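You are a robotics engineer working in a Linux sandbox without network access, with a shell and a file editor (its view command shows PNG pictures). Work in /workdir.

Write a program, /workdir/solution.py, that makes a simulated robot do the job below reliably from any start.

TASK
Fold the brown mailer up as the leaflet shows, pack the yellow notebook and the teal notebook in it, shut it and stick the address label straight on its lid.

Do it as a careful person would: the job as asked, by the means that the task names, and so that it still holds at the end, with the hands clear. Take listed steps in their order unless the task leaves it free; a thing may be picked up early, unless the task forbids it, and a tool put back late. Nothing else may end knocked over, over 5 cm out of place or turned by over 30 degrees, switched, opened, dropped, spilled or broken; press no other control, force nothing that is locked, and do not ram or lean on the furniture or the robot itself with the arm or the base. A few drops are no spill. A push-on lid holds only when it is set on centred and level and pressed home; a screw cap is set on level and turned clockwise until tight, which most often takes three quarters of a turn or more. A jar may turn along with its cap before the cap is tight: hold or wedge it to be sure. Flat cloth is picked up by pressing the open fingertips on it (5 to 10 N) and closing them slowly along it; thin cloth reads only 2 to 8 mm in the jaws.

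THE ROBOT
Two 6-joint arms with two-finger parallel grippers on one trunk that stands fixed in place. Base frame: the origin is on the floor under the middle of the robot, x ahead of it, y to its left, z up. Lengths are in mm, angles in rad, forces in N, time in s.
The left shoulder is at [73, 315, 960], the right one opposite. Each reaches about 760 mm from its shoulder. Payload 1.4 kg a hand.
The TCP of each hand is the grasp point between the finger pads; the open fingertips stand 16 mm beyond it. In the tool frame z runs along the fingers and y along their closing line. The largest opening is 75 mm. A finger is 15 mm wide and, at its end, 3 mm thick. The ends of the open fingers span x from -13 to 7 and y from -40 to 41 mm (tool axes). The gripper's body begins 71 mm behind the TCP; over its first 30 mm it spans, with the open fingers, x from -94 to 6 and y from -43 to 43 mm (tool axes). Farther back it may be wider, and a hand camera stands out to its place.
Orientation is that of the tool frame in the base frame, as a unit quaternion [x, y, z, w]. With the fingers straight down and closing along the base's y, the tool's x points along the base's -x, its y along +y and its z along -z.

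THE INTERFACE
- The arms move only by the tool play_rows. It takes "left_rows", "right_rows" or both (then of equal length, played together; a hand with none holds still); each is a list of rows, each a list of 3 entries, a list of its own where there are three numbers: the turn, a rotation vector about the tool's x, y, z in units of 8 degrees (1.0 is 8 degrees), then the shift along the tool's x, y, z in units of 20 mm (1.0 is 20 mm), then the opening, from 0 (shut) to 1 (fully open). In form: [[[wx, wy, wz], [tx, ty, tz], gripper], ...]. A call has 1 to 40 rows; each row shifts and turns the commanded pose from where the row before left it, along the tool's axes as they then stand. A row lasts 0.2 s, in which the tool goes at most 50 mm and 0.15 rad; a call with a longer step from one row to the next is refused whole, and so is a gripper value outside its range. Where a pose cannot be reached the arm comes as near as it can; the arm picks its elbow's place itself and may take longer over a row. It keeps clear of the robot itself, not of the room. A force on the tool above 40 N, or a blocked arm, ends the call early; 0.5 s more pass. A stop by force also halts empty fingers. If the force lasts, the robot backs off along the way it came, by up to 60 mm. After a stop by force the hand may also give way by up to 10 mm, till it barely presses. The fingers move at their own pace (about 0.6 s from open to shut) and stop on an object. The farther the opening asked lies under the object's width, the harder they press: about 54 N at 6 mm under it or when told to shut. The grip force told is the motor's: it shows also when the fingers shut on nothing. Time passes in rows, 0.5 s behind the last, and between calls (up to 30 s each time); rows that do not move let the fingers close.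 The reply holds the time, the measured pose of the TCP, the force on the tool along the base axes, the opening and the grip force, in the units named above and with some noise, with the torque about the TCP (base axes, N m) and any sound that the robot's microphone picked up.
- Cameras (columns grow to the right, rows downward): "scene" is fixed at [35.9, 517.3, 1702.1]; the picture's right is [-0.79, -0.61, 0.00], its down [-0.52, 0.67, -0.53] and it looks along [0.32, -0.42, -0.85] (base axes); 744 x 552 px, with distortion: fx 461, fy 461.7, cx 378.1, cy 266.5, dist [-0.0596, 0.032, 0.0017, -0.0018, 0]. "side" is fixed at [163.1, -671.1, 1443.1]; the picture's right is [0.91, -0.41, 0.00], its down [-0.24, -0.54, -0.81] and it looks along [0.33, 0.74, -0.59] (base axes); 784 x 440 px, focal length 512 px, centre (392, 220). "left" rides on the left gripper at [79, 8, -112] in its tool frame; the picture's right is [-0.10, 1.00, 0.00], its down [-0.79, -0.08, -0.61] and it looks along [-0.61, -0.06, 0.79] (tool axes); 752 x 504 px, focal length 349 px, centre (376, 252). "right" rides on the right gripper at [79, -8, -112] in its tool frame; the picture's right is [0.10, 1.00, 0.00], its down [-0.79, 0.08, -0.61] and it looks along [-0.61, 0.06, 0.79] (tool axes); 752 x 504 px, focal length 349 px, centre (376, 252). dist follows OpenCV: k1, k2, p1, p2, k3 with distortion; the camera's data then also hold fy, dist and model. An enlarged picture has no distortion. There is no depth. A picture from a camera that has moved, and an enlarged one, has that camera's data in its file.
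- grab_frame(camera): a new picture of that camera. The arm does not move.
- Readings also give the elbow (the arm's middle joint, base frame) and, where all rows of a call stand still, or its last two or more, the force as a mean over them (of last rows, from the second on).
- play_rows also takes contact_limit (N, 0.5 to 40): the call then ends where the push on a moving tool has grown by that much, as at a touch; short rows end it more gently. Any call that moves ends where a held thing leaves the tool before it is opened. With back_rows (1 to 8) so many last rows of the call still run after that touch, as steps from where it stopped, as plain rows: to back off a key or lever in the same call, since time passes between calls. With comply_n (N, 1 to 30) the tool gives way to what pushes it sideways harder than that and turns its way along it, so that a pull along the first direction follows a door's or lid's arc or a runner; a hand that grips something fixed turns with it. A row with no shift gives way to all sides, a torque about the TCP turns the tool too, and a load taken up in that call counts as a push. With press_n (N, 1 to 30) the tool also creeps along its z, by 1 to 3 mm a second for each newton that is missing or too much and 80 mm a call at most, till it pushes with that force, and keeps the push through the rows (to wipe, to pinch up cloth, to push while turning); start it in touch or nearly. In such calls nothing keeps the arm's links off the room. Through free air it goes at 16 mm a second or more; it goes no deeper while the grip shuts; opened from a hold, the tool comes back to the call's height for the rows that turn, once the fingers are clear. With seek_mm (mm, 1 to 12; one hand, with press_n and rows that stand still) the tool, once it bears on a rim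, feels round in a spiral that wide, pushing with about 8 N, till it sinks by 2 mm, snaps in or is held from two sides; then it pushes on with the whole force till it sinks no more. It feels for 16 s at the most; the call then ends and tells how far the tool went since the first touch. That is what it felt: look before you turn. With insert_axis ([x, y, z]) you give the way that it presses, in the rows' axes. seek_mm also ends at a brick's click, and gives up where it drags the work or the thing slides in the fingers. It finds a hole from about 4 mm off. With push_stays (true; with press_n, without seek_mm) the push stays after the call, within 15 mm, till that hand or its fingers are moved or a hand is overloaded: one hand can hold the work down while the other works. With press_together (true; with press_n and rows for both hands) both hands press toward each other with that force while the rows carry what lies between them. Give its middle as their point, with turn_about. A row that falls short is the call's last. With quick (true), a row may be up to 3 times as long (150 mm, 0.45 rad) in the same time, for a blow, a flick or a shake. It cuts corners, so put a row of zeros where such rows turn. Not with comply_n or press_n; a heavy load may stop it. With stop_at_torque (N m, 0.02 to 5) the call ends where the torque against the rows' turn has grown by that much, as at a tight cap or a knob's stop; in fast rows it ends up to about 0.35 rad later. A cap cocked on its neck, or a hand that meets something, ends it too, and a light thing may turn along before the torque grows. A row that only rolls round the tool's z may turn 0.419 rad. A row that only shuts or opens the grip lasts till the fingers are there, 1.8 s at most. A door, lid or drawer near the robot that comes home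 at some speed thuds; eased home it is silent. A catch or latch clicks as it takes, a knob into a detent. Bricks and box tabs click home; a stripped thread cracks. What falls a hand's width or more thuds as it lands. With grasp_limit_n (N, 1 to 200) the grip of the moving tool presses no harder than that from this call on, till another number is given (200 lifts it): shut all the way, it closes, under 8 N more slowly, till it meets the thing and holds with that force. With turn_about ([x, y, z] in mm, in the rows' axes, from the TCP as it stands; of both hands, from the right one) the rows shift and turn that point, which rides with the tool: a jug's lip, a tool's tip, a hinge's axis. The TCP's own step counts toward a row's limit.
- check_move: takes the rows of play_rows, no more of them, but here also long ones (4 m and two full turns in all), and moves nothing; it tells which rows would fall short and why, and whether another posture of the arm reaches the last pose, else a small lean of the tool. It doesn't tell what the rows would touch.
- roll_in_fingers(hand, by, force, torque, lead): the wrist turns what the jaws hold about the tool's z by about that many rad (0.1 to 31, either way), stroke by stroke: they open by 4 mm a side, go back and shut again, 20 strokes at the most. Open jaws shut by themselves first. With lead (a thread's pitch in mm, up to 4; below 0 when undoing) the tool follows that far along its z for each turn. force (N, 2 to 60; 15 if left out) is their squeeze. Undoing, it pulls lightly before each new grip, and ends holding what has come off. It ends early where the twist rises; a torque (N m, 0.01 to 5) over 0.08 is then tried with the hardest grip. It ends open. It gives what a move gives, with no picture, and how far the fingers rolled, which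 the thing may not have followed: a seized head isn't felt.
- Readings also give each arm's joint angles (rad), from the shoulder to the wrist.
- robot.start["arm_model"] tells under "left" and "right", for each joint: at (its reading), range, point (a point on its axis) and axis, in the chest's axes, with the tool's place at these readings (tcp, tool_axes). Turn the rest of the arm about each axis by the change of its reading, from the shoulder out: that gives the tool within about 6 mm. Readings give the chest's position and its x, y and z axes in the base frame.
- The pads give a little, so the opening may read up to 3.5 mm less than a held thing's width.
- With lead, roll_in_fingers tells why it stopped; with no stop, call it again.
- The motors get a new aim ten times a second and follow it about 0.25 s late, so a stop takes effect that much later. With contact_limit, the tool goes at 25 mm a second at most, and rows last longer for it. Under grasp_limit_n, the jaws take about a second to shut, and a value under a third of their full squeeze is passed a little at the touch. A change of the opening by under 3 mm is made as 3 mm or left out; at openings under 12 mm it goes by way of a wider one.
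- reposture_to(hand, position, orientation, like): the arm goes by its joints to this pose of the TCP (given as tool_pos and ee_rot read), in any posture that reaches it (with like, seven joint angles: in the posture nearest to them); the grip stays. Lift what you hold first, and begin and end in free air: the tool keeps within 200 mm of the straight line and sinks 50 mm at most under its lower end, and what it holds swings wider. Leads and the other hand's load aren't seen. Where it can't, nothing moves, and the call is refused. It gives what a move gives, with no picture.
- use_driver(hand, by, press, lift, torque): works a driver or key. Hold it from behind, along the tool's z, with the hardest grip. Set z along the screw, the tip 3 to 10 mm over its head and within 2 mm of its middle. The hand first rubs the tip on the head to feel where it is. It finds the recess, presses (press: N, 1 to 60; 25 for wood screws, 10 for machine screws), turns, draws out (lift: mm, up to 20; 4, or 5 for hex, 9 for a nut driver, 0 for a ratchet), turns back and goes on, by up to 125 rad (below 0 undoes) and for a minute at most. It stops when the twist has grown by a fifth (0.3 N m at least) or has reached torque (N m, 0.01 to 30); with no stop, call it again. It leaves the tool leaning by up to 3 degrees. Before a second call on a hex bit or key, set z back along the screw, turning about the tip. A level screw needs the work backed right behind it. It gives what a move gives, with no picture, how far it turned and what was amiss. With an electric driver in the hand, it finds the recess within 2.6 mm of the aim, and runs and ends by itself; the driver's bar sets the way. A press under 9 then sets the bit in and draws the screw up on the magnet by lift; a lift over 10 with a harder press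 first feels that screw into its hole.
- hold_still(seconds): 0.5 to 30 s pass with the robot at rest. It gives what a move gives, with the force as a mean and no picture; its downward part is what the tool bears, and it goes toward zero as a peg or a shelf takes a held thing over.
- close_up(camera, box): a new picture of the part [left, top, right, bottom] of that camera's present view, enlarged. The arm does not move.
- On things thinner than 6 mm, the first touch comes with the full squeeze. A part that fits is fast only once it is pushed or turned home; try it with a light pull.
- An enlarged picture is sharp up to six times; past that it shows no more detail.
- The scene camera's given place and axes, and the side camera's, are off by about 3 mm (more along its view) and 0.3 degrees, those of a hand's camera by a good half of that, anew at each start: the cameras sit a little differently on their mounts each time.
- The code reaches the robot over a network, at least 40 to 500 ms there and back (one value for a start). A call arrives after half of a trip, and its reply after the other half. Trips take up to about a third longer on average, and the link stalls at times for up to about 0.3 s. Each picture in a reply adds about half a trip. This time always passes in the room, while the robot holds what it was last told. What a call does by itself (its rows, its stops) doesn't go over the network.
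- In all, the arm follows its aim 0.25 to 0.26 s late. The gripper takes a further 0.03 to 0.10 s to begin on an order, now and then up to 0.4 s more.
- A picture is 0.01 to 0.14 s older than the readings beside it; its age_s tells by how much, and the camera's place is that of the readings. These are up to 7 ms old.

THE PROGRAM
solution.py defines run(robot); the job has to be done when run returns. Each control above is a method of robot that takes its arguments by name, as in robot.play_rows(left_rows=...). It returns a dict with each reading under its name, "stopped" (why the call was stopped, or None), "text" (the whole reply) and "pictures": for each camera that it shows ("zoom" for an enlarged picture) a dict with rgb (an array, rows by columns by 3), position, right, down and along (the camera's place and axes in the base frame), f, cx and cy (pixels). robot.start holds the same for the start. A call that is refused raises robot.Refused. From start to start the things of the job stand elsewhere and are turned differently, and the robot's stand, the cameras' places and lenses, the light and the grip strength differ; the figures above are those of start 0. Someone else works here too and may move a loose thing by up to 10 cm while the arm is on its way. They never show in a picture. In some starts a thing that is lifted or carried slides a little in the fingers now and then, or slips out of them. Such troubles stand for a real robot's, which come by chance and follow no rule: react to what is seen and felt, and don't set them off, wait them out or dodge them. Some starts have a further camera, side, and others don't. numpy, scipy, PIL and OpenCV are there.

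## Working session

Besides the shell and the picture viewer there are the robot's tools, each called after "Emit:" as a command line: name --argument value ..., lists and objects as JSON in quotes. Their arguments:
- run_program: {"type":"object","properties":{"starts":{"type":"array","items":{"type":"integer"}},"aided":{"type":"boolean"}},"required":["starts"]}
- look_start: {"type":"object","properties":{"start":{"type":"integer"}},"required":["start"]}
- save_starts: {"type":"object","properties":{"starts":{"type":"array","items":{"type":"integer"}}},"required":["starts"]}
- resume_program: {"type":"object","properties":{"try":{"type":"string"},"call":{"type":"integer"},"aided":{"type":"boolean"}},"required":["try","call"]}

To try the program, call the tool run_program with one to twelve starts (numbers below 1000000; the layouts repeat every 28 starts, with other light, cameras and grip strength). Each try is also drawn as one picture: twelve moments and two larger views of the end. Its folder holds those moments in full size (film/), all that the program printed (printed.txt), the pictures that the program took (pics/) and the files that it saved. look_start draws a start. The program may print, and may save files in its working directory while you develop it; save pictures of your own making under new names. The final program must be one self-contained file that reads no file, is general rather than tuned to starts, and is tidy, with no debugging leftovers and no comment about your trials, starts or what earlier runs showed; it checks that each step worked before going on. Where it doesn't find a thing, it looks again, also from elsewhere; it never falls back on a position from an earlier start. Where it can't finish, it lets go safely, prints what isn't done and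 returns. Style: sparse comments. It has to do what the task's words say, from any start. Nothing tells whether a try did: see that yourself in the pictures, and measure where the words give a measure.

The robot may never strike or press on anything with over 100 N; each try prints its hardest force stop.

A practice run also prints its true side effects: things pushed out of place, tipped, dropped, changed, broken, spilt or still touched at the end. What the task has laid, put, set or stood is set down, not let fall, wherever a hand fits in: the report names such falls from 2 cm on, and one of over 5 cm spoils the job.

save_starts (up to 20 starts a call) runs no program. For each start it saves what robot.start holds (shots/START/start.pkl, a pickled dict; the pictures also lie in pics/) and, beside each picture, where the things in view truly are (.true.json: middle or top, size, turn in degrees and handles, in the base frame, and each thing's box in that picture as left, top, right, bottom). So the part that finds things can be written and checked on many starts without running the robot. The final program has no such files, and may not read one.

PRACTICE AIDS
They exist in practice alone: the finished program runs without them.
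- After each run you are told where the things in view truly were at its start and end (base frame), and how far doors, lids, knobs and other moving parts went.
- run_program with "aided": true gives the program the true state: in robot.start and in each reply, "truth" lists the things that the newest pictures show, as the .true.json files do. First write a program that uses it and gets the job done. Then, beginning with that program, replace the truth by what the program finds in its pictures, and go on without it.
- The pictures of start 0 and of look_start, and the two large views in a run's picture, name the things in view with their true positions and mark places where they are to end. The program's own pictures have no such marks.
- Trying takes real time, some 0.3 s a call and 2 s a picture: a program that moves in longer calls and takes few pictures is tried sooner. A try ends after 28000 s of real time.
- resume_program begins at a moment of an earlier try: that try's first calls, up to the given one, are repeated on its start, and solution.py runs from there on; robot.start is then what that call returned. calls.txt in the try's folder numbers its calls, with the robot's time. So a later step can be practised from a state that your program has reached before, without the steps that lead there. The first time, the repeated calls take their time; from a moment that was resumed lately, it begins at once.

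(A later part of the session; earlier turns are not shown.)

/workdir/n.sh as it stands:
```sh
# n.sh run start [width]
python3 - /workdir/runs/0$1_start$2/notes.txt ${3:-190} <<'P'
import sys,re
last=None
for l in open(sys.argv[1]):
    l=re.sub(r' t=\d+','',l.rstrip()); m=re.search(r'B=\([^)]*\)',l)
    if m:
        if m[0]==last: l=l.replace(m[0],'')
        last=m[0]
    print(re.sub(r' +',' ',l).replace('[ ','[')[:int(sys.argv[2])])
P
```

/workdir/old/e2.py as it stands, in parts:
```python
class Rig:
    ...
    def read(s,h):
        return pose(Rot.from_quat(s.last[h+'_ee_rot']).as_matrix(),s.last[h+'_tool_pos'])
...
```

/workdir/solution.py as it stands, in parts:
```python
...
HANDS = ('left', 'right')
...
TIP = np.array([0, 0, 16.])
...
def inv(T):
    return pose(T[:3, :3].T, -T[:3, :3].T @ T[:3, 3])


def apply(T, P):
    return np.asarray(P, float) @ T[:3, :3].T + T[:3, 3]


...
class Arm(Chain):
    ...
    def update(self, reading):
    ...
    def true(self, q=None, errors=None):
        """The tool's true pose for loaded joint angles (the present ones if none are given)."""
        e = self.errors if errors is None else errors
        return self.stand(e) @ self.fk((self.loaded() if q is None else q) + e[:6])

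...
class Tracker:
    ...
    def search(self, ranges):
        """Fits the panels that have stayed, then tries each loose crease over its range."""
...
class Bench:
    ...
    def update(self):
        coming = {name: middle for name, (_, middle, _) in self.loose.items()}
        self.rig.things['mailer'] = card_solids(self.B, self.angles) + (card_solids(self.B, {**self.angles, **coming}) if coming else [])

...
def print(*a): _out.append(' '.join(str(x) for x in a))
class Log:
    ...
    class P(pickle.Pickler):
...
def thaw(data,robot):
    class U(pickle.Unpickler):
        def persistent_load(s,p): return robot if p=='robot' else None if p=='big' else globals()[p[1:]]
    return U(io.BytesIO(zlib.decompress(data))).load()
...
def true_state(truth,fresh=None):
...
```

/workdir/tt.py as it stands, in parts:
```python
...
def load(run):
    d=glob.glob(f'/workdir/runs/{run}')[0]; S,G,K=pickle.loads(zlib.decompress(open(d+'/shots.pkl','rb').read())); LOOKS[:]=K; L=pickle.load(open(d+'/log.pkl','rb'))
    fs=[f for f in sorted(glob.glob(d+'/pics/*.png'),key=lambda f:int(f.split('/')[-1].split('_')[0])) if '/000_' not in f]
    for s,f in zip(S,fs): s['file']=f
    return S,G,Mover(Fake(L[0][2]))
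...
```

```bash
cd /workdir; bash n.sh 70 20 200 | cut -c1-200 | tail -70
```

```text
== find the things 0 #0 real=0 cpu=1
blank 2.12481 [521.9 -72.1]
cal scene 0.59 214
cal side 1.0 346
cal left [219, 171, 180, 220, 233, 184, 226, 233, 204]
cal scene 0.87 307
cal right [215, 223, 201, 221, 252, 219, 204, 159, 180]
cal [529.3 -68.4] 47.295262554734855 [0.17, 0.16, 0.36, 0.36, 0.61, 0.31, 0.39, 0.86, 0.45, 0.55, 0.39, 0.41, 0.22, 0.28, 0.52, 0.39, 0.4, 0.62, 0.46, 0.88, 0.34]
G [0.9 -0.2] 0.15
found notebook holder #55 [554.5 189. 761.5] 18.0 [0.71] teal [-1.9 -2. 0. ] yellow [-1. -2. 0.]
found notebook holder #57 [556.4 189.6 761.5] 18.0 [0.7, 0.84] teal [0.1 -2. 0. ] yellow [1. -2. 0.]
found label #59 [628. 51. 761.5] 97.1 [0.05] err [136.2 455.4 0. ] -142.0
found label #61 [640.9 61.6 761.5] 93.7 [0.04, 0.31] err [149.1 465.9 0. ] -145.4
found label #63 [631. 63.7 761.5] 90.3 [-0.03, 0.32, 0.05] err [139.2 468. 0. ] -148.9
found label #65 [636.6 66.3 761.5] 93.7 [-0.0, 0.34, 0.04, 0.15] err [144.8 470.6 0. ] -145.4
found label #67 [637. 64. 761.5] 91.4 [0.01, 0.33, 0.06, 0.14, 0.02] err [145.2 468.3 0. ] -147.7
found label #70 [492.6 -405.5 761.5] -120.0 [0.06, 0.0, 0.41, 0.0, 0.0, 0.57] err [0.8 -1.2 0. ] 0.9
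found label #72 [484.7 -403.1 761.5] -121.1 [0.03, 0.0, 0.28, 0.0, 0.0, 0.78, 0.86] err [-7.1 1.2 0. ] -0.3
look q=0.94 n=506 lesi err: y-0.9 #76 B=(529.4,-68.3,47.4)
rim 355.5 depth 716.2892029585441 741.2892029585441
== lift the front wall 0 #77 real=130 cpu=21
settle [528.7 -69.3 47.3] 12899 -> [427.5 -150. 10. ] 13 3
glance 99/104 x+1.4 y+1.4
dragged 2.0 to [442.5 -135. 20. ] #82 B=(467.2,-127.9,27.0) |l e=[1.8 2.6 -1.4] F=[-4.7 0.3 -10.1] w=75
look q=0.95 n=519 lesi err: x-1.2 #86 B=(467.1,-127.9,27.0)
settle [465.8 -127.5 26.9] 3011 -> [427.5 -150. 10. ] 9 5
dragged 1.0 to [427.5 -150. 10. ] #90 B=(427.1,-142.4,16.9) |r e=[0.4 7. -1.3] F=[-4.5 -1.7 -10.9] w=75
look q=0.94 n=459 risi err: x-1.9 #94 B=(427.1,-142.5,16.8)
settle [425.2 -142. 16.7] 12 -> None -4 7
fit left [78. 28.] -74.0
fit right [50. 28.] 20.0
pried 7.9 #98 B=(427.2,-143.9,17.0) front=41 |r e=[-0.3 3.3 -3.5] F=[1.1 1.8 -18.5] w=61
look q=0.95 n=523 lesi err: #103 B=(427.2,-142.3,16.9) front=16
== fold the back wall 0 #104 real=217 cpu=26
settle [426.8 -142.3 16.7] 10 -> None 0 2
fit right [10.9 -35.8 91.2 50.5 6.9] 19.1
glance 103/106
pried #113 B=(427.1,-142.5,16.8) lid=7 back=6 |l e=[3.1 -5.7 2. ] F=[-0. -6.1 -0.1] w=75
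pried #117 B=(427.2,-142.5,16.8) tuck=3 lid=14 back=26 |l e=[1.6 -8.6 1. ] F=[0.1 -2.3 -1.1] w=75
look q=0.94 n=400 lesi err: x-0.9 tuck-2.5 #122 tuck=1 lid=0 back=8
under #124 |l e=[-1.9 3.3 -0.2] F=[0.1 0.2 1. ] w=0 |r e=[1.3 -4.3 -7.5] F=[-0.6 1.3 -20.5] w=0
sweep 30 lag 0 rho 202/200 R 1.3 #125 lid=9 back=23
sweep 50 lag -0 rho 198/195 R 1.4 #126 tuck=3 lid=13 back=41
sweep 72 lag 0 rho 186/184 R 1.3 #127 back=62
sweep 92 lag -1 rho 168/158 R 1.4 #128 tuck=2 lid=11 back=85
sweep 110 lag 1 rho 130/128 R 1.1 #129 lid=9 back=103
slid #130 lid=2 back=116 |l e=[-3.3 -4.5 2.5] F=[0.4 -2. -3.4] w=0
sweep 128 lag -2 rho 47/40 R 5.0 #131 back=129
sweep 144 lag 7 rho 47/40 R 4.8 #132 B=(427.1,-142.4,16.9) bearL=-4 back=137
sweep 151 lag 12 rho 47/40 R 5.4 #133 bearL=-10 back=140
sweep 153 lag 12 rho 48/40 R 6.4 #134 bearL=-15 back=142
sweep 155 lag 12 rho 47/40 R 7.3 #135 bearL=-19 back=143
sweep 155 lag 11 rho 47/40 R 8.3 #136 bearL=-24 back=145
sweep 155 lag 10 rho 48/40 R 9.2 #137 bearL=-27 back=146
over #138 B=(427.7,-142.5,16.7) bearL=-30 |l e=[-2.7 -0.5 5.3] F=[0.8 -4.5 -9.6] w=0 |r e=[1.3 -4.3 -7.4] F=[-0.6 1.3 -20.5] w=0
resync right 42 [8.8 -1.1 2.3]
look q=0.02 n=565 risi unsure err: x+34.3 y-4.4 yaw+85.2 back+2.8 bearL+4.1 outerL-3.0 topL-3.7 innerL-3.1 #145 B=(405.1,-133.6,-70.1 z983 t36) bearL=-14 innerL=1 topL=1 back=77 front=14
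look q=0.08 n=651 risiri unsure err: x-15.0 y+47.8 yaw+170.4 back-5.4 lid+22.4 bearL-23.5 topL-2.0 #147 B=(376.3,-197.5,-52.3 z908 t26)
look q=0.02 n=729 siriri unsure err: x+1.3 y+15.7 yaw+97.7 front+1.9 back+32.7 lid-22.0 tuck-2.5 #149 B=(429.2,-152.9,-82.4) lid=-0 back=76 bearR=-10
look q=0.02 n=689 ririri unsure err: x+77.3 y+25.5 yaw+85.2 front+2.2 back+7.7 lid-4.6 topL-3.1 #151 B=(429.2,-152.9,-82.3)
look q=0.06 n=738 ririri unsure err: x+84.7 y+34.6 yaw+89.8 back+17.2 lid+26.3 bearL-13.6 outerL+5.1 #153 bearL=-12
STUCK the mailer is not in sight
```

```bash
cd /workdir; grep -nE '^==|Trying|STUCK|Trace' runs/070_start13/notes.txt runs/070_start27/notes.txt runs/070_start26/notes.txt runs/070_start12/notes.txt runs/070_start21/notes.txt | cut -c1-150 | sed 's/runs.070_start//; s/.notes.txt//'
```

```text
13:1:== find the things 0 #0 t=0 real=0 cpu=1
13:15:== lift the front wall 0 #66 t=127 real=99 cpu=16
13:30:== fold the back wall 0 #101 t=242 real=228 cpu=29
13:54:== fold the front wall 0 #143 t=350 real=340 cpu=34
13:75:== fold a side wall 0 #173 t=424 real=411 cpu=40
13:111:== fold a side wall 0 #247 t=612 real=677 cpu=54
13:147:== fold a side wall 1 #328 t=819 real=972 cpu=81
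13:150:Trying again to fold a side wall: there is no room for the left hand.
13:152:== fold a side wall 2 #334 t=841 real=997 cpu=94
13:155:Trying again to fold a side wall: there is no room for the left hand.
13:157:== fold a side wall 3 #340 t=862 real=1021 cpu=105
13:160:Trying again to fold a side wall: there is no room for the left hand.
13:162:== fold a side wall 4 #346 t=885 real=1047 cpu=116
13:165:Trying again to fold a side wall: there is no room for the left hand.
13:167:STUCK could not fold a side wall
27:1:== find the things 0 #0 t=0 real=0 cpu=1
27:21:== lift the front wall 0 #69 t=138 real=107 cpu=17
27:37:== fold the back wall 0 #106 t=271 real=251 cpu=31
27:63:== fold the front wall 0 #162 t=415 real=416 cpu=41
27:83:== fold a side wall 0 #191 t=490 real=489 cpu=49
27:124:== fold a side wall 1 #269 t=702 real=812 cpu=67
27:139:== fold a side wall 2 #298 t=766 real=903 cpu=72
27:145:Trying again to fold a side wall: stopped in row 1 (right hand): the force on the tool passed its limit at 40 N (the re
27:154:STUCK the mailer is not in sight
26:1:== find the things 0 #0 t=0 real=0 cpu=1
26:15:== lift the front wall 0 #67 t=160 real=111 cpu=17
26:31:== fold the back wall 0 #106 t=314 real=286 cpu=33
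26:63:== fold the front wall 0 #187 t=556 real=597 cpu=49
26:86:== fold a side wall 0 #223 t=666 real=723 cpu=70
26:143:== fold a side wall 1 #345 t=1024 real=1190 cpu=103
26:171:STUCK the mailer is not in sight
12:1:== find the things 0 #0 t=0 real=0 cpu=1
12:16:== lift the front wall 0 #67 t=122 real=94 cpu=17
12:29:== fold the back wall 0 #96 t=223 real=194 cpu=27
12:55:== fold the front wall 0 #151 t=356 real=332 cpu=34
12:75:== fold a side wall 0 #180 t=425 real=403 cpu=42
12:111:== fold a side wall 0 #255 t=630 real=698 cpu=66
12:141:== pack the teal notebook 0 #320 t=801 real=941 cpu=92
12:157:== pack the yellow notebook 0 #343 t=854 real=989 cpu=96
12:173:== fold a wing of the lid 0 #368 t=910 real=1039 cpu=100
12:186:== fold a wing of the lid 0 #397 t=984 real=1142 cpu=104
12:199:== bend the tuck flap 0 #426 t=1062 real=1235 cpu=110
12:206:== shut the lid 0 #445 t=1117 real=1290 cpu=114
12:228:== stick the label on 0 #473 t=1186 real=1373 cpu=116
12:249:== smooth the label down 0 #507 t=1275 real=1517 cpu=133
12:256:== END 0 #521 t=1317 real=1558 cpu=135
21:1:== find the things 0 #0 t=0 real=0 cpu=1
21:16:== lift the front wall 0 #67 t=156 real=109 cpu=17
21:34:== fold the back wall 0 #110 t=313 real=284 cpu=27
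21:66:== fold the front wall 0 #181 t=510 real=513 cpu=38
21:89:== fold a side wall 0 #217 t=610 real=627 cpu=46
21:126:== fold a side wall 0 #290 t=834 real=938 cpu=75
21:156:== pack the teal notebook 0 #355 t=1024 real=1176 cpu=94
21:173:== pack the yellow notebook 0 #380 t=1089 real=1227 cpu=100
21:192:== fold a wing of the lid 0 #407 t=1163 real=1280 cpu=104
21:205:== fold a wing of the lid 0 #436 t=1252 real=1401 cpu=108
21:217:== bend the tuck flap 0 #465 t=1338 real=1526 cpu=113
21:224:== shut the lid 0 #484 t=1398 real=1600 cpu=117
21:242:== stick the label on 0 #507 t=1458 real=1680 cpu=119
21:262:== smooth the label down 0 #544 t=1566 real=1821 cpu=129
21:269:== END 0 #558 t=1613 real=1866 cpu=131
```

View /workdir/runs/070_start20/film.png

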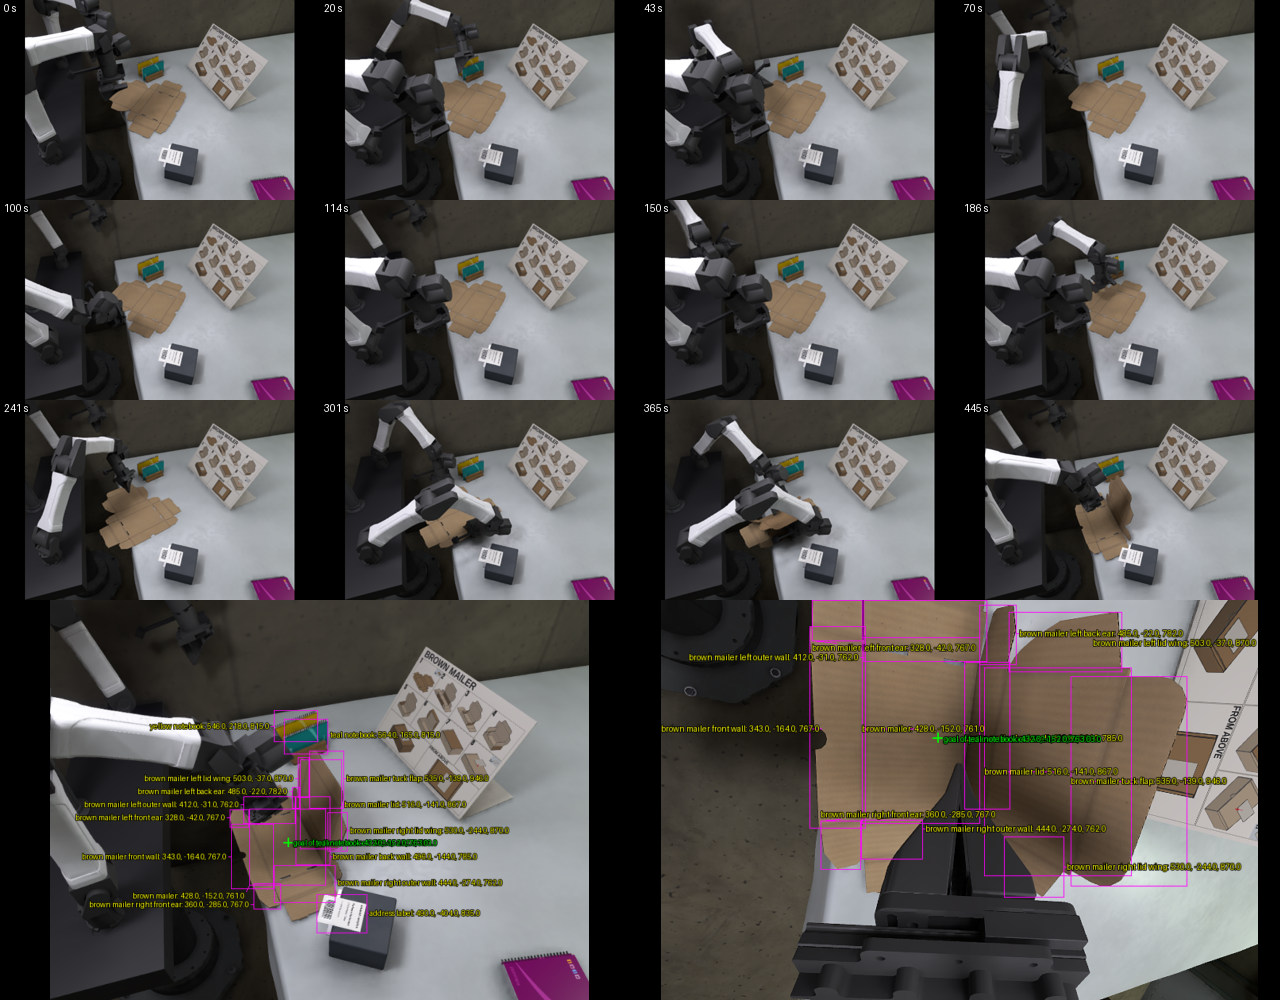

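```bash
cd /workdir; cat lg.py; cat plan.py; sed -n 136,146p runs/070_start20/calls.txt | cut -c1-200
```

```text
"""lg.py run# a b hand [tipy]: per call tip position in the blank frame"""
import sys,glob,pickle,numpy as np
sys.argv,args=sys.argv[:1],sys.argv[1:]
from off import *
d=sorted(glob.glob(f'runs/{args[0]}*'))[-1]; L=pickle.load(open(d+'/log.pkl','rb'))
ck=sorted(glob.glob(d+'/ck_*.pkl'),key=lambda f:int(f[:-4].split('_')[-1]))[-1]
job,n,truth,done=thaw(open(ck,'rb').read(),None); n0=int(open(d+'/solution.py').read().count('zzzz'))
import re,base64
st=re.search(r"STATE='(.*)'",open(d+'/solution.py').read())[1]
n0=thaw(base64.b64decode(st),None)[1] if st else 0
a=job.rig[args[3]]; tip=np.array([0,float(args[4]) if len(args)>4 else 0,16]); T={}; old={}
for i,(name,k,r) in enumerate(L):
    for t in r.get('truth',[]): T[t['name']]=t
    if a.hand+'_joint angles' in r: a.update(r)
    if int(args[1])<=i+n0<=int(args[2]) and name=='play_rows':
        B,A=true_state({**truth,**T},{t['name'] for t in r.get('truth',[])}); B=job.G@B
        print(i+n0,len(k.get(a.hand+'_rows',[])),apply(inv(B)@a.true(),tip),'F',a.force@B[:3,:3],'w',a.width,{k:round(v) for k,v in A.items() if abs(v-old.get(k,v))>.9}); old=A


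def optimise(score, lo, hi, tries, enough):
    """Random search for the best score within bounds."""
    lo, hi = np.array(lo, float), np.array(hi, float)
    best = (score((lo + hi) / 2), (lo + hi) / 2)
    for k in range(2 * tries):
        if best[0] >= enough:
            break
        if k < tries:
            x = lo + (hi - lo) * RANDOM.random(len(lo))
        else:
            x = np.clip(best[1] + (hi - lo) * RANDOM.normal(size=len(lo)) * 0.15 * (2.1 - k / tries), lo, hi)
        best = max(best, (score(x), x), key=lambda pair: pair[0])
    return best


class Mover(Rig):
    """A rig that knows what stands around it and finds free ways."""

    def __init__(self, robot):
        super().__init__(robot)
        self.things = {'stand': STAND}
        self.floor, self.rim, self.depth = TABLE + 105, 0.0, 640.0  # bounds that hold until the table has been seen
        self.wall = max(445, corners(self.body('left'))[:, 1].max())

    def body(self, hand, q=None, opening=None):
        arm = self[hand]
        q = arm.q if q is None else q
        q = q + arm.sag(q)
        T = arm.true(q)
        return hand_solids(arm, T, arm.grip if opening is None else opening, q + arm.errors[:6], True) + [(s, T @ P) for s, P in arm.load]

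    def around(self, hand):
        return sum(self.things.values(), []), self.body(other(hand))

    def room(self, hand, q, opening, around, far=30.0):
        parts, (things, mate) = self.body(hand, q, opening), around
        moving = parts[:17] + parts[20:]
        points = corners(moving)
        far = min(far, self.depth - points[:, 0].max(), self.wall - corners(parts)[:, 1].max(), points[:, 2].min() - self.floor)
        return min(far, gap(moving, things + mate, max(far, 1)), gap(parts[:13] + mate, parts[17:20], max(far, 1)))

    def way_to(self, hand, T, opening, margin=14.0, narrows=0.0):
        """Joint angles along a free way from here to T, or None; it may be as tight as its ends for a stretch of narrows."""
        arm, around = self[hand], self.around(hand)
        ends = [arm.q, arm.joints_for(T)]
        near = [min(margin, self.room(hand, q, opening, around) - 1) for q in ends]
        reach = np.array([450, 400, 300, 200, 180, 100])

        def free(a, b):
            n = int(np.abs(b - a) @ reach / 22) + 1
            for k in sorted(range(1, n + 1), key=lambda k: -(k & -k)):
                q = a + (b - a) * k / n
                need = min([margin] + [m + max(0, np.abs(q - e) @ reach - narrows) / 12 for m, e in zip(near, ends)])
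                if self.room(hand, q, opening, around, margin) < need:
                    return False
            return True

        if free(*ends):
            return ends
        trees = [[[q]] for q in ends]
        for k in range(700):
            mine, theirs = trees[k % 2], trees[1 - k % 2]
            way = mine[RANDOM.integers(len(mine))]
            lift = pose(None, (RANDOM.normal(size=3) * 0.5 + Z) * RANDOM.uniform(20, 150))
            q = arm.ik(lift @ arm.fk(way[-1]))[0] + RANDOM.normal(size=6) * RANDOM.choice([0, 20, 60]) / reach
            q = np.clip(q + (ends[1 - k % 2] - q) * RANDOM.random(6) * (k % 3 == 2), arm.LO + 0.1, arm.HI - 0.1)
            if q[2] < 0.45 or abs(arm.fk(q)[1, 3]) > 500 or not free(way[-1], q):
                continue
            mine.append(way + [q])
            for rest in sorted(theirs, key=lambda w: np.abs(w[-1] - q) @ reach)[:3]:
                if free(q, rest[-1]):
                    way = (mine[-1] + rest[::-1])[::-1 if k % 2 else 1]
                    for i in range(len(way) - 2, 0, -1):
                        if free(way[i - 1], way[i + 1]):
                            del way[i]
                    return way

    def travel(self, hand, T, opening=None, rest=1, pace=1.0):
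        arm = self[hand]
        opening = arm.grip if opening is None else opening
        widest = max(opening, arm.grip)
        way = self.way_to(hand, T, widest) or self.way_to(hand, T, widest, 12, 250) or self.way_to(hand, T, opening, 5, 250)
        if way is None:
            raise Stuck(f'the {hand} hand finds no free way')
        plan = []
        for a, b in zip(way, way[1:]):
            poses = [arm.fk(a + (b - a) * s) for s in np.linspace(0, 1, 9)]
            steps = [inv(A) @ B for A, B in zip(poses, poses[1:])]
            n = int(8 / pace * max(max(np.linalg.norm(D[:3, 3]) / 34, np.linalg.norm(rotvec(D[:3, :3])) / 0.12) for D in steps)) + 1
            plan += [(a + (b - a) * min(k / n, 1), opening, np.zeros(3)) for k in range(1, n + 2)]
        arm.goal = T
        self.drive({hand: plan}, 4 if arm.rests < 2 else max(rest - 1, 1))
        shown = arm.fk(arm.q + arm.DRAG * arm.way)  # after a stop, the command shows only in where the arm comes to rest in free air
        arm.rests = 1 if np.linalg.norm((shown - arm.cmd)[:3, 3]) > 10 else arm.rests + 1
        if arm.rests < 4 or np.linalg.norm((shown - arm.cmd)[:3, 3]) > 6: print('resync', hand, arm.rests, (shown - arm.cmd)[:3, 3])  #DEV
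        arm.cmd = blend(arm.cmd, shown, 1 / arm.rests)
        if arm.rests < 3:
            self.drive({hand: plan[-1:]}, rest)

    def bodies(self, hand, station=None):
        """The arm as it truly stands at a station (or now), and as it is commanded there."""
        arm = self[hand]
        if station is None:
            return self.body(hand), hand_solids(arm, arm.cmd, arm.grip, whole=True)
        T, opening, push = station
        q = arm.joints_for(T)
        return self.body(hand, q, opening), hand_solids(arm, arm.command(q, push, 0), opening, whole=True)

    def clearance(self, hand, station, mate, card, far=20.0):
        """The least of the room around the hand and its reach to spare (both about in mm)."""
        far = min(far, 100 * self[hand].slack(station[0]))
        if far < 0:
            return far - 30
        if station[2][2] < -3:
            far = min(far, apply(station[0], TIP)[0] - self.rim - 6)
        real, told = self.bodies(hand, station)
        things = [part for name, parts in self.things.items() if name != 'mailer' for part in parts]
        for first, second in ((real[:17] + real[20:], things + mate[0]), (told[:19], mate[1][:19]), (told[:17], STAND), (told[:13], told[17:20])):
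            far = min(far, gap(first, second, max(far, 1)))
        far = min(far, 5 + 2 * gap(real[:17], card, max(far / 2 - 2.5, 1)))
        twist = np.linalg.norm(rotvec(real[8][1][:3, :3].T @ told[8][1][:3, :3]))
        return min(far, lowest(real[8:17]) - TABLE + 5, self.wall - corners(real)[:, 1].max(), 200 * (0.42 - twist))

    def fit(self, hand, make, best, spread):
        """make(*numbers) gives (station, the other arm, card to keep clear of) for moments of a move. Finds numbers near the best that leave room."""
        best, spread, top = np.array(best, float), np.array(spread, float), [-np.inf]

        def score(x):
            cost, room = 3 * np.linalg.norm((x - best) / np.maximum(spread, 1e-9)), 20
            for moment in make(*x):
                room = min(room, self.clearance(hand, *moment, max(room, 1)))
                if room - cost < top[0]:
                    break
            top[0] = max(top[0], room - cost)
            return room - cost

        for tries in (120, 400):
            top[0] = -np.inf
            mark, x = optimise(score, best - spread, best + spread, tries, 17.5)
            room = min(self.clearance(hand, *moment) for moment in make(*x))
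            if not -5 < room <= 5:
                break
        print('fit', hand, x, round(room, 1))  #DEV
        return mark if room > 5 else -np.inf, x

    def choose(self, hand, make, best, spread):
        mark, x = self.fit(hand, make, best, spread)
        if mark == -np.inf:
            raise Stuck(f'there is no room for the {hand} hand')
        return x

    def either(self, make, best, spread, hands=HANDS):
        """Like choose, for a move of one hand alone; make gives (station, card). Parks the other hand and returns the better one too."""
        found = {}
        for h in hands:
            mate = self.bodies(other(h), (self.home(other(h)), 1, 0 * Z))
            found[h] = self.fit(h, lambda *x: [(s, mate, card) for s, card in make(*x)], best, spread)
            if found[h][0] >= 17.5:
                break
        hand = max(found, key=lambda h: found[h][0])
        if found[hand][0] == -np.inf:
            raise Stuck('there is no room for a hand')
        self.park(other(hand))
        return hand, found[hand][1]

    def home(self, hand):
        return pose(aim([0.3, 0, -1], -X), [290, 370 * self[hand].s, 1010])

    def park(self, hand):
        if np.abs(self[hand].true() - self.home(hand)).max() > 15:
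            self.travel(hand, self.home(hand))

    def clear(self):
        for hand in sorted(HANDS, key=lambda h: -self[h].true()[2, 3]):
            self.park(hand)
136 352.8 s play_rows
137 353.9 s play_rows
138 364.8 s hold_still
139 369.7 s play_rows
140 372.9 s play_rows
141 377.2 s play_rows
142 380.6 s play_rows
143 385.4 s play_rows
144 385.8 s grab_frame
145 386.4 s close_up
146 398.6 s play_rows
```

```bash
cd /workdir; cat > lg.py <<'E'
"""lg.py run_dir a b [hands]: per call tip position in the blank frame (frame frozen at call a)"""
import sys,glob,pickle,re,base64,numpy as np
sys.argv,args=sys.argv[:1],sys.argv[1:]
from off import *
d='runs/'+args[0]; L=pickle.load(open(d+'/log.pkl','rb'))
ck=sorted(glob.glob(d+'/ck_*.pkl'),key=lambda f:int(f[:-4].split('_')[-1]))[-1]
job=thaw(open(ck,'rb').read(),None)[0]
st=re.search(r"STATE='(.*)'",open(d+'/solution.py').read())[1]
n0=thaw(base64.b64decode(st),None)[1] if st else 0
T={}; old={}; B0=None
for i,(name,k,r) in enumerate(L):
    for t in r.get('truth',[]): T[t['name']]=t
    if 'left_joint angles' in r:
        for a in job.rig.arms.values(): a.update(r)
    if int(args[1])<=i+n0<=int(args[2]) and name in('play_rows','hold_still'):
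        B,A=true_state(T,{t['name'] for t in r.get('truth',[])}); B=job.G@B; B0=B if B0 is None else B0; m=T['brown mailer']
        s=f"{i+n0} t={r['t']:.1f} "
        for h in HANDS:
            if h+'_rows' in k:
                a=job.rig[h]; P=inv(B0)@a.true(); s+=f"{h[0]}{len(k[h+'_rows'])} {apply(P,TIP).round()} z{P[:3,2].round(2)} x{P[:3,0].round(2)} F{(np.array(r[h+'_wrist_force'])@B0[:3,:3]).round()} w{a.width:.0f} "
        print(s,'| M',np.round(apply(inv(B0)@job.G,m['centre'])),f"yaw{m['yaw']:.0f} t{m['tilt']}",' '.join(f'{k}={v:.0f}' for k,v in A.items() if abs(v-old.get(k,v))>.9),r.get('stopped') or ''); old=A
E
python lg.py 070_start20 136 148
```

```text
136 t=352.8 l1 [-23.  27.  24.] z[-0.  -0.6 -0.8] x[-1.  0.  0.] F[-5. 12. 11.] w0  | M [-0. -0. -0.] yaw17 t0  
137 t=353.9 l1 [-23.  26.  23.] z[-0.  -0.6 -0.8] x[-1.  0.  0.] F[-1.  4. 10.] w0  | M [-0. -0. -0.] yaw17 t0 bearL=-27 back=146 
138 t=364.8  | M [ 1. -0. -0.] yaw17 t0 bearL=-30 
139 t=369.7 l20 [-23.  96. 221.] z[-0.  -0.6 -0.8] x[-1.  0.  0.] F[-2.  0. -2.] w0  | M [ 1. -0. -0.] yaw17 t0 bearL=-14 back=87 
140 t=372.9 r11 [ -9. -40.  54.] z[ 0.   0.8 -0.7] x[-1.   0.1  0.1] F[ 8. -3. -2.] w0  | M [ 1. -3. 54.] yaw18 t7 front=15 
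141 t=377.2 l17 [ 22. 528. 235.] z[ 0.3 -0.1 -1. ] x[-0.9  0.3 -0.3] F[ 1. -0.  1.] w0  | M [ 1. -3. 54.] yaw18 t8  
142 t=380.6 r12 [-184. -183.  237.] z[ 0.3 -0.1 -0.9] x[-0.9  0.3 -0.3] F[ 4. -0.  2.] w0  | M [-154. -167.  214.] yaw10 t58 innerL=1 topL=1 outerL=3 back=77 
143 t=385.4 r15 [-51.  26. 245.] z[ 0.2  0.  -1. ] x[0.1 1.  0. ] F[-1.  1. -2.] w0  | M [-19.  15. 222.] yaw-70 t36 outerL=1 
146 t=398.6 r12 [-104.  -44.  153.] z[ 0.6  0.6 -0.5] x[-0.3  0.8  0.6] F[1. 0. 1.] w0  | M [-65. -38. 146.] yaw-53 t26  
148 t=413.5 r11 [-25. -60. 163.] z[ 0.1  0.8 -0.6] x[0.5 0.5 0.7] F[-2.  1.  1.] w0  | M [ -1. -10.  -0.] yaw-83 t0 back=76 bearR=-10 
```

```bash
cd /workdir; cat solid.py; sed -n 1,60p off.py
```

```text
class Solid:
    """A convex body: its faces, and points along its edges."""

    def __init__(self, corners, step=9.0):
        corners = np.asarray(corners, float)
        hull = ConvexHull(corners)
        self.corners = corners[hull.vertices]
        self.faces = np.unique(np.round(hull.equations, 4), axis=0)
        points = [self.corners]
        for i, (tri, near) in enumerate(zip(hull.simplices, hull.neighbors)):
            for k, j in enumerate(near):
                if j > i and hull.equations[i, :3] @ hull.equations[j, :3] < 0.999:
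                    a, b = corners[np.delete(tri, k)]
                    points.append(np.linspace(a, b, int(np.linalg.norm(b - a) / step) + 2)[1:-1])
        self.points = np.vstack(points)
        self.centre = (corners.min(0) + corners.max(0)) / 2
        self.radius = np.linalg.norm(corners - self.centre, axis=1).max()

    def distance(self, P):
        return (P @ self.faces[:, :3].T + self.faces[:, 3]).max(-1)


def block(xs, ys, zs, step=14.0):
    return Solid([(x, y, z) for x in xs for y in ys for z in zs], step)


def drum(a, b, r):
    a, b = np.array(a, float), np.array(b, float)
    u = unit(np.cross(b - a, [0.3, 0.5, 0.8]))
    v = np.cross(unit(b - a), u)
    return Solid([p + r * (u * np.cos(t) + v * np.sin(t)) for p in (a, b) for t in np.arange(10) * np.pi / 5], 25)


def _finger(s):
    cuts = [(16, -6, 3.0), (-12, -31, 6.5), (-45, -64, 20.5), (-56, -93, 23.5), (-70, -93, 23.5)]
    return [Solid([(x, s * y, z) for z, x0, t in pair for x in (x0, 6.5) for y in (0, t)], 5 + 3 * i)
            for i, pair in enumerate(zip(cuts, cuts[1:]))]


FINGERS = {s: _finger(s) for s in (1, -1)}
PALM = [block((-94, 6.5), (-43, 43), (-92, -64)), drum((-44, 0, -92), (-44, 0, -200), 31), block((-94, -70), (-15, 15), (-111, -92))]
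CAMERA = {s: [block((70, 101), (8 * s - 13, 8 * s + 13), (-139, -106)), block((-16, 72), (8 * s - 6, 8 * s + 6), (-131, -119))] for s in (1, -1)}
WRIST = [drum((280, 0, 250), (358, 0, 250), 36), drum((265, -38, 324), (265, 38, 324), 36), block((265, 345), (-32, 32), (260, 345), 25)]
FOREARM = block((10, 250), (-32, 32), (285, 358), 25)
UPPER_ARM = [block((-15, 55), (-35, 35), (0, 264), 40), drum((20, -64, 264), (20, 64, 264), 58), drum((20, -55, 0), (20, 55, 0), 60)]


def hand_solids(arm, T, opening, q=None, whole=False):
    """The hand at true pose T, with its wrist and forearm, as (solid, pose) pairs."""
    parts = [(f, T @ pose(None, [0, s * 37.5 * opening, 0])) for s in (1, -1) for f in FINGERS[s]]
    parts += [(p, T) for p in PALM + CAMERA[arm.s]]
    links = arm.links(arm.ik(T)[0] if q is None else q)
    at = pose(None, arm.base)
    parts += [(w, links[3] @ at) for w in WRIST] + [(FOREARM, links[2] @ at)]
    return parts + [(u, links[1] @ at) for u in UPPER_ARM if whole]


def gap(first, second, far=40.0):
    """About the least distance between two sets of (solid, pose); far if it is more than that."""
    if not first or not second:
        return far
    ca, cb = (np.array([T[:3, :3] @ s.centre + T[:3, 3] for s, T in parts]) for parts in (first, second))
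    apart = np.linalg.norm(ca[:, None] - cb, axis=2) - np.add.outer([s.radius for s, _ in first], [s.radius for s, _ in second])
    for k in np.argsort(apart, axis=None):
        i, j = divmod(k, len(second))
        if apart[i, j] >= far:
            break
        (a, A), (b, B) = first[i], second[j]
        D = inv(B) @ A
        far = min(far, b.distance(apply(D, a.points)).min(), a.distance(apply(inv(D), b.points)).min())
    return far


def corners(parts):
    return np.vstack([apply(T, solid.corners) for solid, T in parts])


def lowest(parts):
    return corners(parts)[:, 2].min()


CARD = {k: Solid([p + d * Z for p in v[3] for d in (-1.5, 1.5)], 6) for k, v in PANELS.items()}


def card_solids(B, angles, skip=()):
    return [(CARD[k], T) for k, T in panel_poses(B, angles).items() if k not in skip]


STAND = [(block((-100, 160), (-420, 420), (740, 893), 30), np.eye(4))]
"""off.py layouts [last step] : dry run with true places; env F = slice of frames to draw, V = views, Q = quiet"""
import sys,os,pickle,glob,json,mk,builtins,ut
from draw import *
exec(mk.source('st.py',None)); print=builtins.print
Arm.bent=lambda a:a.goal if a.goal is not None else a.true()
class Fake:
    Refused=Exception
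    def __init__(s,start): s.start=start; s.r=dict(start,stopped=None,text=''); s.r.pop('truth',None); s.T={}; s.n=0; s.truth={}
    def play_rows(s,**k):
        r=s.r=dict(s.r); s.n+=1
        for h in HANDS:
            T=s.T.setdefault(h,Chain(h).fk(np.delete(r[h+'_joint angles'],2)))
            for w,t,g in k.get(h+'_rows',[]):
                if np.linalg.norm(t)*20>50.01 or np.linalg.norm(w)*np.radians(8)>.1501: print('  !! ROW TOO LONG',h)
                if not 0<=g<=1: print('  !! BAD OPENING',g)
                T=T@pose(rot(np.radians(8)*np.array(w)),20*np.array(t)); r[h+'_gripper_width']=75*g
            s.T[h]=T; r[h+'_joint angles']=np.insert(PL[h][0] if h in PL else Chain(h).ik(T)[0],2,0)
        r['heard']='click'; r['right_grasp_force']=3; r['t']+=.7+.2*len(k.get('left_rows') or k.get('right_rows')); return r
    def hold_still(s,seconds): s.r['t']+=seconds; return s.r
JOB=[]; PL={}; CM={}; WORST={}; BAD={}; FILM=[]
_drive=Rig.drive
def drive(rig,plans,*a,**k):
    for h in HANDS: PL.setdefault(h,(rig[h].q,rig[h].grip))
    n=len(next(iter(plans.values())))
    for i in range((n-1)%2,n,2):
        for h in plans: PL[h]=plans[h][i][:2]
        S={h:rig.body(h,*PL[h]) for h in HANDS}
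        for h in plans: CM[h]=rig[h].command(plans[h][i][0],plans[h][i][2],0)
        C={h:hand_solids(rig[h],CM.get(h,rig[h].cmd),PL[h][1],whole=True) for h in HANDS}
        v={'hands':(gap(S['left'],S['right'],9),5),'cmd hands':(gap(C['left'],C['right'],9),3),'cmd stand':(min(gap(C[h][:17],STAND,9) for h in plans),3),'cmd margin':(min(100*rig[h].margin(CM[h]) for h in plans),1)}
        for h in plans:
            v.update({f'{h} {n}':(gap(S[h][:17],p,9),2) for n,p in rig.things.items() if n!='mailer'})
            v.update({h+' wall':(rig.wall-corners(S[h])[:,1].max(),-1.5),h+' table':(lowest(S[h])-760,-.9),h+' slack':(100*rig[h].slack(rig[h].true(PL[h][0]+rig[h].sag(PL[h][0]))),2)})
        for n,(x,lim) in v.items():
            if x<lim:
                if x<WORST.get(n,99): BAD[n]=(S,rig.things.get('mailer',[]))
                WORST[n]=round(float(min(x,WORST.get(n,99))),1)
    return _drive(rig,plans,*a,**k)
Rig.drive=drive
def note(s,tag,*h):
    if WORST: print('   ',tag,'!!',WORST); WORST.clear()
    if tag!='end': FILM.append((tag,{h:s.rig.body(h) for h in HANDS},s.rig.things['mailer']+s.rig.things['holder']+s.rig.things['feeder'],s.B))
def shot(tag,S,M,B,view): return draw([(S['left'][:17]+S['left'][20:],(200,120,90)),(S['right'][:17]+S['right'][20:],(110,190,110)),(M,(110,160,215))],B,view,title=tag)
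def why(rig,hand,station,mate,card):
    a=rig[hand]; T=inv(a.stand(a.errors))@station[0]; q=a.ik(T)[0]-a.errors[:6]; m=np.minimum(q-a.LO,a.HI-q)
    real,told=rig.bodies(hand,station)
    v={f'j{m.argmin()+1}':100*m.min(),'reach':100*(q[2]-.55) if a.ik(T)[1]<0 else -31-a.ik(T)[1]}
    v.update({n:gap(real[:17]+real[20:],p) for n,p in rig.things.items() if n!='mailer'})
    v.update(mate=gap(real[:17]+real[20:],mate[0]),cmdmate=gap(told[:19],mate[1][:19]),cmdstand=gap(told[:17],STAND),self=gap(told[:13],told[17:20]),table=lowest(real[8:17])-755,wall=rig.wall-corners(real)[:,1].max(),
        twist=200*(.42-np.linalg.norm(rotvec(real[8][1][:3,:3].T@told[8][1][:3,:3]))))
    if station[2][2]<-3: v['rim']=apply(station[0],TIP)[0]-rig.rim-6
    for c in card: v['card '+[k for k in CARD if CARD[k] is c[0]][0]]=5+2*gap(real[:17],[c])
    return {k:round(float(x)) for k,x in v.items() if x<9}
_fit=Mover.fit
def fit(rig,hand,make,best,spread):
    mark,x=_fit(rig,hand,make,best,spread)
    w=[why(rig,hand,*m) for m in make(*x)]
    if any(w): print('    why',hand,x,w)
    return mark,x
_way=Mover.way_to
```

```bash
cd /workdir; bash n.sh 70 27 200 | sed -n 83,160p | cut -c1-200
```

```text
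== fold a side wall 0 #191 real=489 cpu=49
settle [402. -99.4 22.5] 12082 -> [400 15 270] 14 2
fit left [0.4 -15. -3.4 20.7] 20.0
fit right [-55. 9. -20.2 22. ] -31.5
glance 102/106 x+1.0 y-1.1
gripped #196 B=(403.7,-101.7,22.6) back=80 bearR=-13 front=105 |l e=[2.2 -1.2 2.5] F=[-0.2 0.3 -0.2] w=3
look q=0.95 n=563 lesi err: x-1.4 #202 B=(402.1,10.3,-90.3) back=75 front=84
settle [400.7 11.1 -90.7] 3 -> None -10 3
fit right [138.3 32.2 207. 0. ] 20.0
fit right [130. 22. 208. 0.3] 20.0
fit left [-58.7 -17.2 28. 28.2 323.5] 19.8
ear #209 back=77 bearR=146 |r e=[0.9 3.7 2.1] F=[-1.6 1. -1.7] w=0
ear #213 B=(402.5,10.0,-90.3) bearR=86 front=80 fearR=146 |r e=[0.8 -3.3 -0.7] F=[-0.5 -0.6 -0.1] w=0
look q=0.90 n=510 risi err: #217 B=(402.5,10.1,-90.3) fearR=86
fit right [89.7 12.7 220.3] 19.5
straight #219 B=(405.0,10.5,-88.9) front=92 |r e=[-1.2 10.7 2.4] F=[-0.6 1.9 -0.1] w=0
fit right [121.6 26.6 235.1] 20.0
straight #222 B=(405.0,10.4,-89.1) lid=9 back=92 front=84 |r e=[0.5 1.4 -1.5] F=[0. -1.1 0.3] w=0
resync right 27 [6. -0.8 2.4]
look q=0.88 n=488 risi err: y+1.4 #226 lid=2 back=87
pried #230 B=(405.2,10.4,-89.0) front=83 |r e=[-35.9 6.7 11.5] F=[-0.7 0.3 -0.1] w=75
pried #234 front=71 outerR=26 topR=15 innerR=13 fearR=51 |r e=[-3.2 -1.2 1.7] F=[-4. 0.4 -1.5] w=75
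resync right 29 [2.3 2.3 7.3]
look q=0.78 n=447 risi err: x-1.7 #239 B=(405.0,10.4,-89.1) outerR=10 topR=1 innerR=1 fearR=44
under #241 B=(405.1,10.3,-89.1) |r e=[6. -0.4 -0.2] F=[-0.9 0.4 -0.8] w=0 |l e=[-6.3 -4.3 -5.7] F=[2.4 0. -17.8] w=0
sweep 31 lag 3 rho 98/91 R 1.8 #242 B=(405.5,10.3,-89.1) outerR=21 topR=9 innerR=8
sweep 48 lag 1 rho 91/88 R 2.4 #243 B=(406.2,10.5,-88.6) outerR=29 topR=23 innerR=14 fearR=54
sweep 66 lag -4 rho 88/88 R 2.6 #244 B=(406.2,10.3,-88.5) front=70 outerR=60 topR=19 innerR=7 fearR=77
sweep 90 lag -4 rho 82/81 R 1.9 #245 bearR=89 outerR=83 fearR=87
rolled #247 bearR=92 front=71 outerR=91 topR=32 innerR=62 fearR=95 |r e=[-0.9 -3.7 2.8] F=[-1.8 3.4 -7.6] w=52
wiped #248 B=(406.2,10.5,-88.5) bearR=96 front=72 topR=24 innerR=82 fearR=94 |r e=[-1.9 -1. 34.2] F=[-5.8 16.4 -26.2] w=30
tilt 0 0 #250 B=(408.6,11.0,-87.0) bearR=99 front=75 topR=18 innerR=105 fearR=92 |r e=[-4.4 3.3 34.4] F=[-5.6 16.1 -25.5] w=14
tilt 0 -3 #251 B=(412.3,12.7,-85.0) topR=20 innerR=106 |r e=[-4.3 11.2 36.5] F=[-5.6 13.5 -19.5] w=12
tilt 6 0 #252 bearR=98 front=77 topR=22 innerR=108 |r e=[-5.5 12.2 36. ] F=[-2.9 11.1 -18.6] w=12
tilt 12 5 #253 bearR=95 topR=25 innerR=109 |r e=[-8.8 10.9 34.3] F=[-1.3 10.1 -21.8] w=12
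tilt 12 12 #254 B=(412.6,12.8,-84.8) bearR=90 front=78 innerR=113 fearR=91 |r e=[-7.2 7.6 27.2] F=[-1. 9.7 -28.5] w=11
tilt 17 3 #255 outerR=89 topR=30 innerR=114 fearR=89 |r e=[-7.7 11.6 33.8] F=[-0.2 8.2 -18.3] w=10
tilt 20 10 #256 front=80 topR=31 innerR=116 |r e=[-10.2 10.8 31.8] F=[0.3 7.4 -23.3] w=10
ridge #261 bearR=86 front=84 outerR=42 topR=26 innerR=96 fearR=80 |r e=[-2.2 -5.5 -2.8] F=[0.7 1.2 -15.1] w=0
look q=0.90 n=549 lesi unsure err: tuck-1.9 fearR+4.6 #268 B=(412.6,12.5,-84.8) back=85 front=83 outerR=48 topR=20 innerR=69
look q=0.90 n=695 lesiri err: fearR+4.6 #269 
== fold a side wall 1 #269 real=812 cpu=67
settle [412.3 13.3 -84.8] 9 -> None -1 1
fit left [-61. -21.5 37.2 26.6 323.3] 20.0
rolled #276 B=(412.6,12.6,-84.7) bearR=87 front=81 outerR=77 topR=27 innerR=92 fearR=87 |r e=[0.2 -7.9 -5.5] F=[-0.8 1.6 -4.2] w=52
wiped #277 bearR=89 front=82 outerR=89 topR=33 innerR=118 fearR=89 |r e=[0.7 -4.4 -5. ] F=[0.6 -0.3 0.6] w=29
tilt 0 0 #279 outerR=91 topR=57 innerR=122 |r e=[1.3 -4.3 -5.2] F=[0.2 -0.7 2.2] w=9
tilt 0 -3 #280 topR=58 innerR=121 |r e=[1.3 -3.1 -4.3] F=[0.1 -0.6 5.2] w=9
tilt 6 0 #281 B=(413.3,12.6,-84.5 z764 t1) outerL=1 topR=60 innerR=120 |r e=[-0.8 -3.8 -1.3] F=[1.4 -0. 2.9] w=9
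tilt 12 5 #282 topR=60 innerR=119 |r e=[-2.5 -4.8 -3.4] F=[1.8 -0.8 0.8] w=12
tilt 12 12 #283 B=(413.3,12.6,-84.5) |r e=[-2.8 -8. -10.3] F=[1.9 -1.9 -4.4] w=13
tilt 17 3 #284 B=(413.3,13.1,-84.5 z764 t1) |r e=[-2.8 -4.6 -2.9] F=[1.7 -1.1 4.1] w=15
tilt 20 10 #285 B=(413.3,13.1,-84.5) |r e=[-4.2 -7.3 -9.5] F=[1.4 -1.8 -1.2] w=17
ridge #290 B=(412.8,12.8,-84.8) bearR=86 front=84 outerR=39 topR=37 innerR=85 fearR=78 |r e=[-0.4 -5.4 -3.2] F=[0.7 0.6 -14.5] w=0
look q=0.90 n=497 lesi unsure err: x-0.9 tuck-2.2 #297 B=(412.9,13.0,-84.7) outerR=40 topR=34 innerR=72
look q=0.89 n=643 lesiri err: #298 
== fold a side wall 2 #298 real=903 cpu=72
settle [412.3 13.7 -84.8] 9 -> None -1 1
fit left [-56.6 -9.3 52.4 25.6 332.4] 20.0
rolled #305 B=(412.9,12.9,-84.7) bearR=90 outerR=74 topR=40 innerR=82 fearR=87 |r e=[1.5 -9.6 -7.1] F=[-0.7 1.4 -3.1] w=52
wiped #306 bearR=88 front=85 topR=16 innerR=108 |r e=[6.1 -7.4 27.1] F=[-4.7 15.3 -23.6] w=44
 [307] stopped in r .. ol passed its limit at 40 N (the readings are from after the stop); the commanded pose is now the measured one
Trying again to fold a side wall: stopped in row 1 (right hand): the force on the tool passed its limit at 40 N (the readings are from after the stop); the commanded pose is now the measured one.
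resync right 1 [-0.3 -1.6 1.1]
resync left 3 [0.5 -2.3 0.2]
look q=0.03 n=537 lesi unsure err: x+177.9 y+326.4 yaw-27.9 front-2.9 fearR-4.4 bearR-4.0 outerR+1.9 topR+36.0 innerR-11.5 #317 B=(245.9,-308.2,-63.7 z939 t58) bearL=-11 lid=0 bearR=89 outerR=87 topR=
resync right 2 [0. 1. -1.1]
look q=0.04 n=621 lesiri unsure err: x+192.2 y+133.9 yaw+18.8 front-2.1 fearR-5.1 bearR-4.9 topR+22.8 innerR-27.0 bearL-2.2 #320 B=(384.3,12.5,-113.7 z979 t72) outerL=-1 bearR=90 outerR=91 topR=57 inn
look q=0.04 n=569 sirile unsure err: x+188.6 y+133.0 yaw+18.6 front-2.4 back+2.1 fearR-5.1 bearR-4.8 outerR+5.2 topR+22.2 innerR-26.5 bearL-2.8 #322 
look q=0.02 n=697 rilele unsure err: x+25.4 y+5.2 yaw+23.2 front-2.4 back+5.1 lid+6.1 fearR-5.1 bearR-4.8 topR+21.9 innerR-26.2 #324 B=(384.3,12.5,-112.7 z980 t72)
look q=0.23 n=463 lelele unsure err: x-72.2 y-161.2 yaw+78.6 front-2.4 back-35.5 fearR-5.1 bearR-4.8 topR+21.8 innerR-26.1 bearL-2.2 #326 topR=58 innerR=121
STUCK the mailer is not in sight
```

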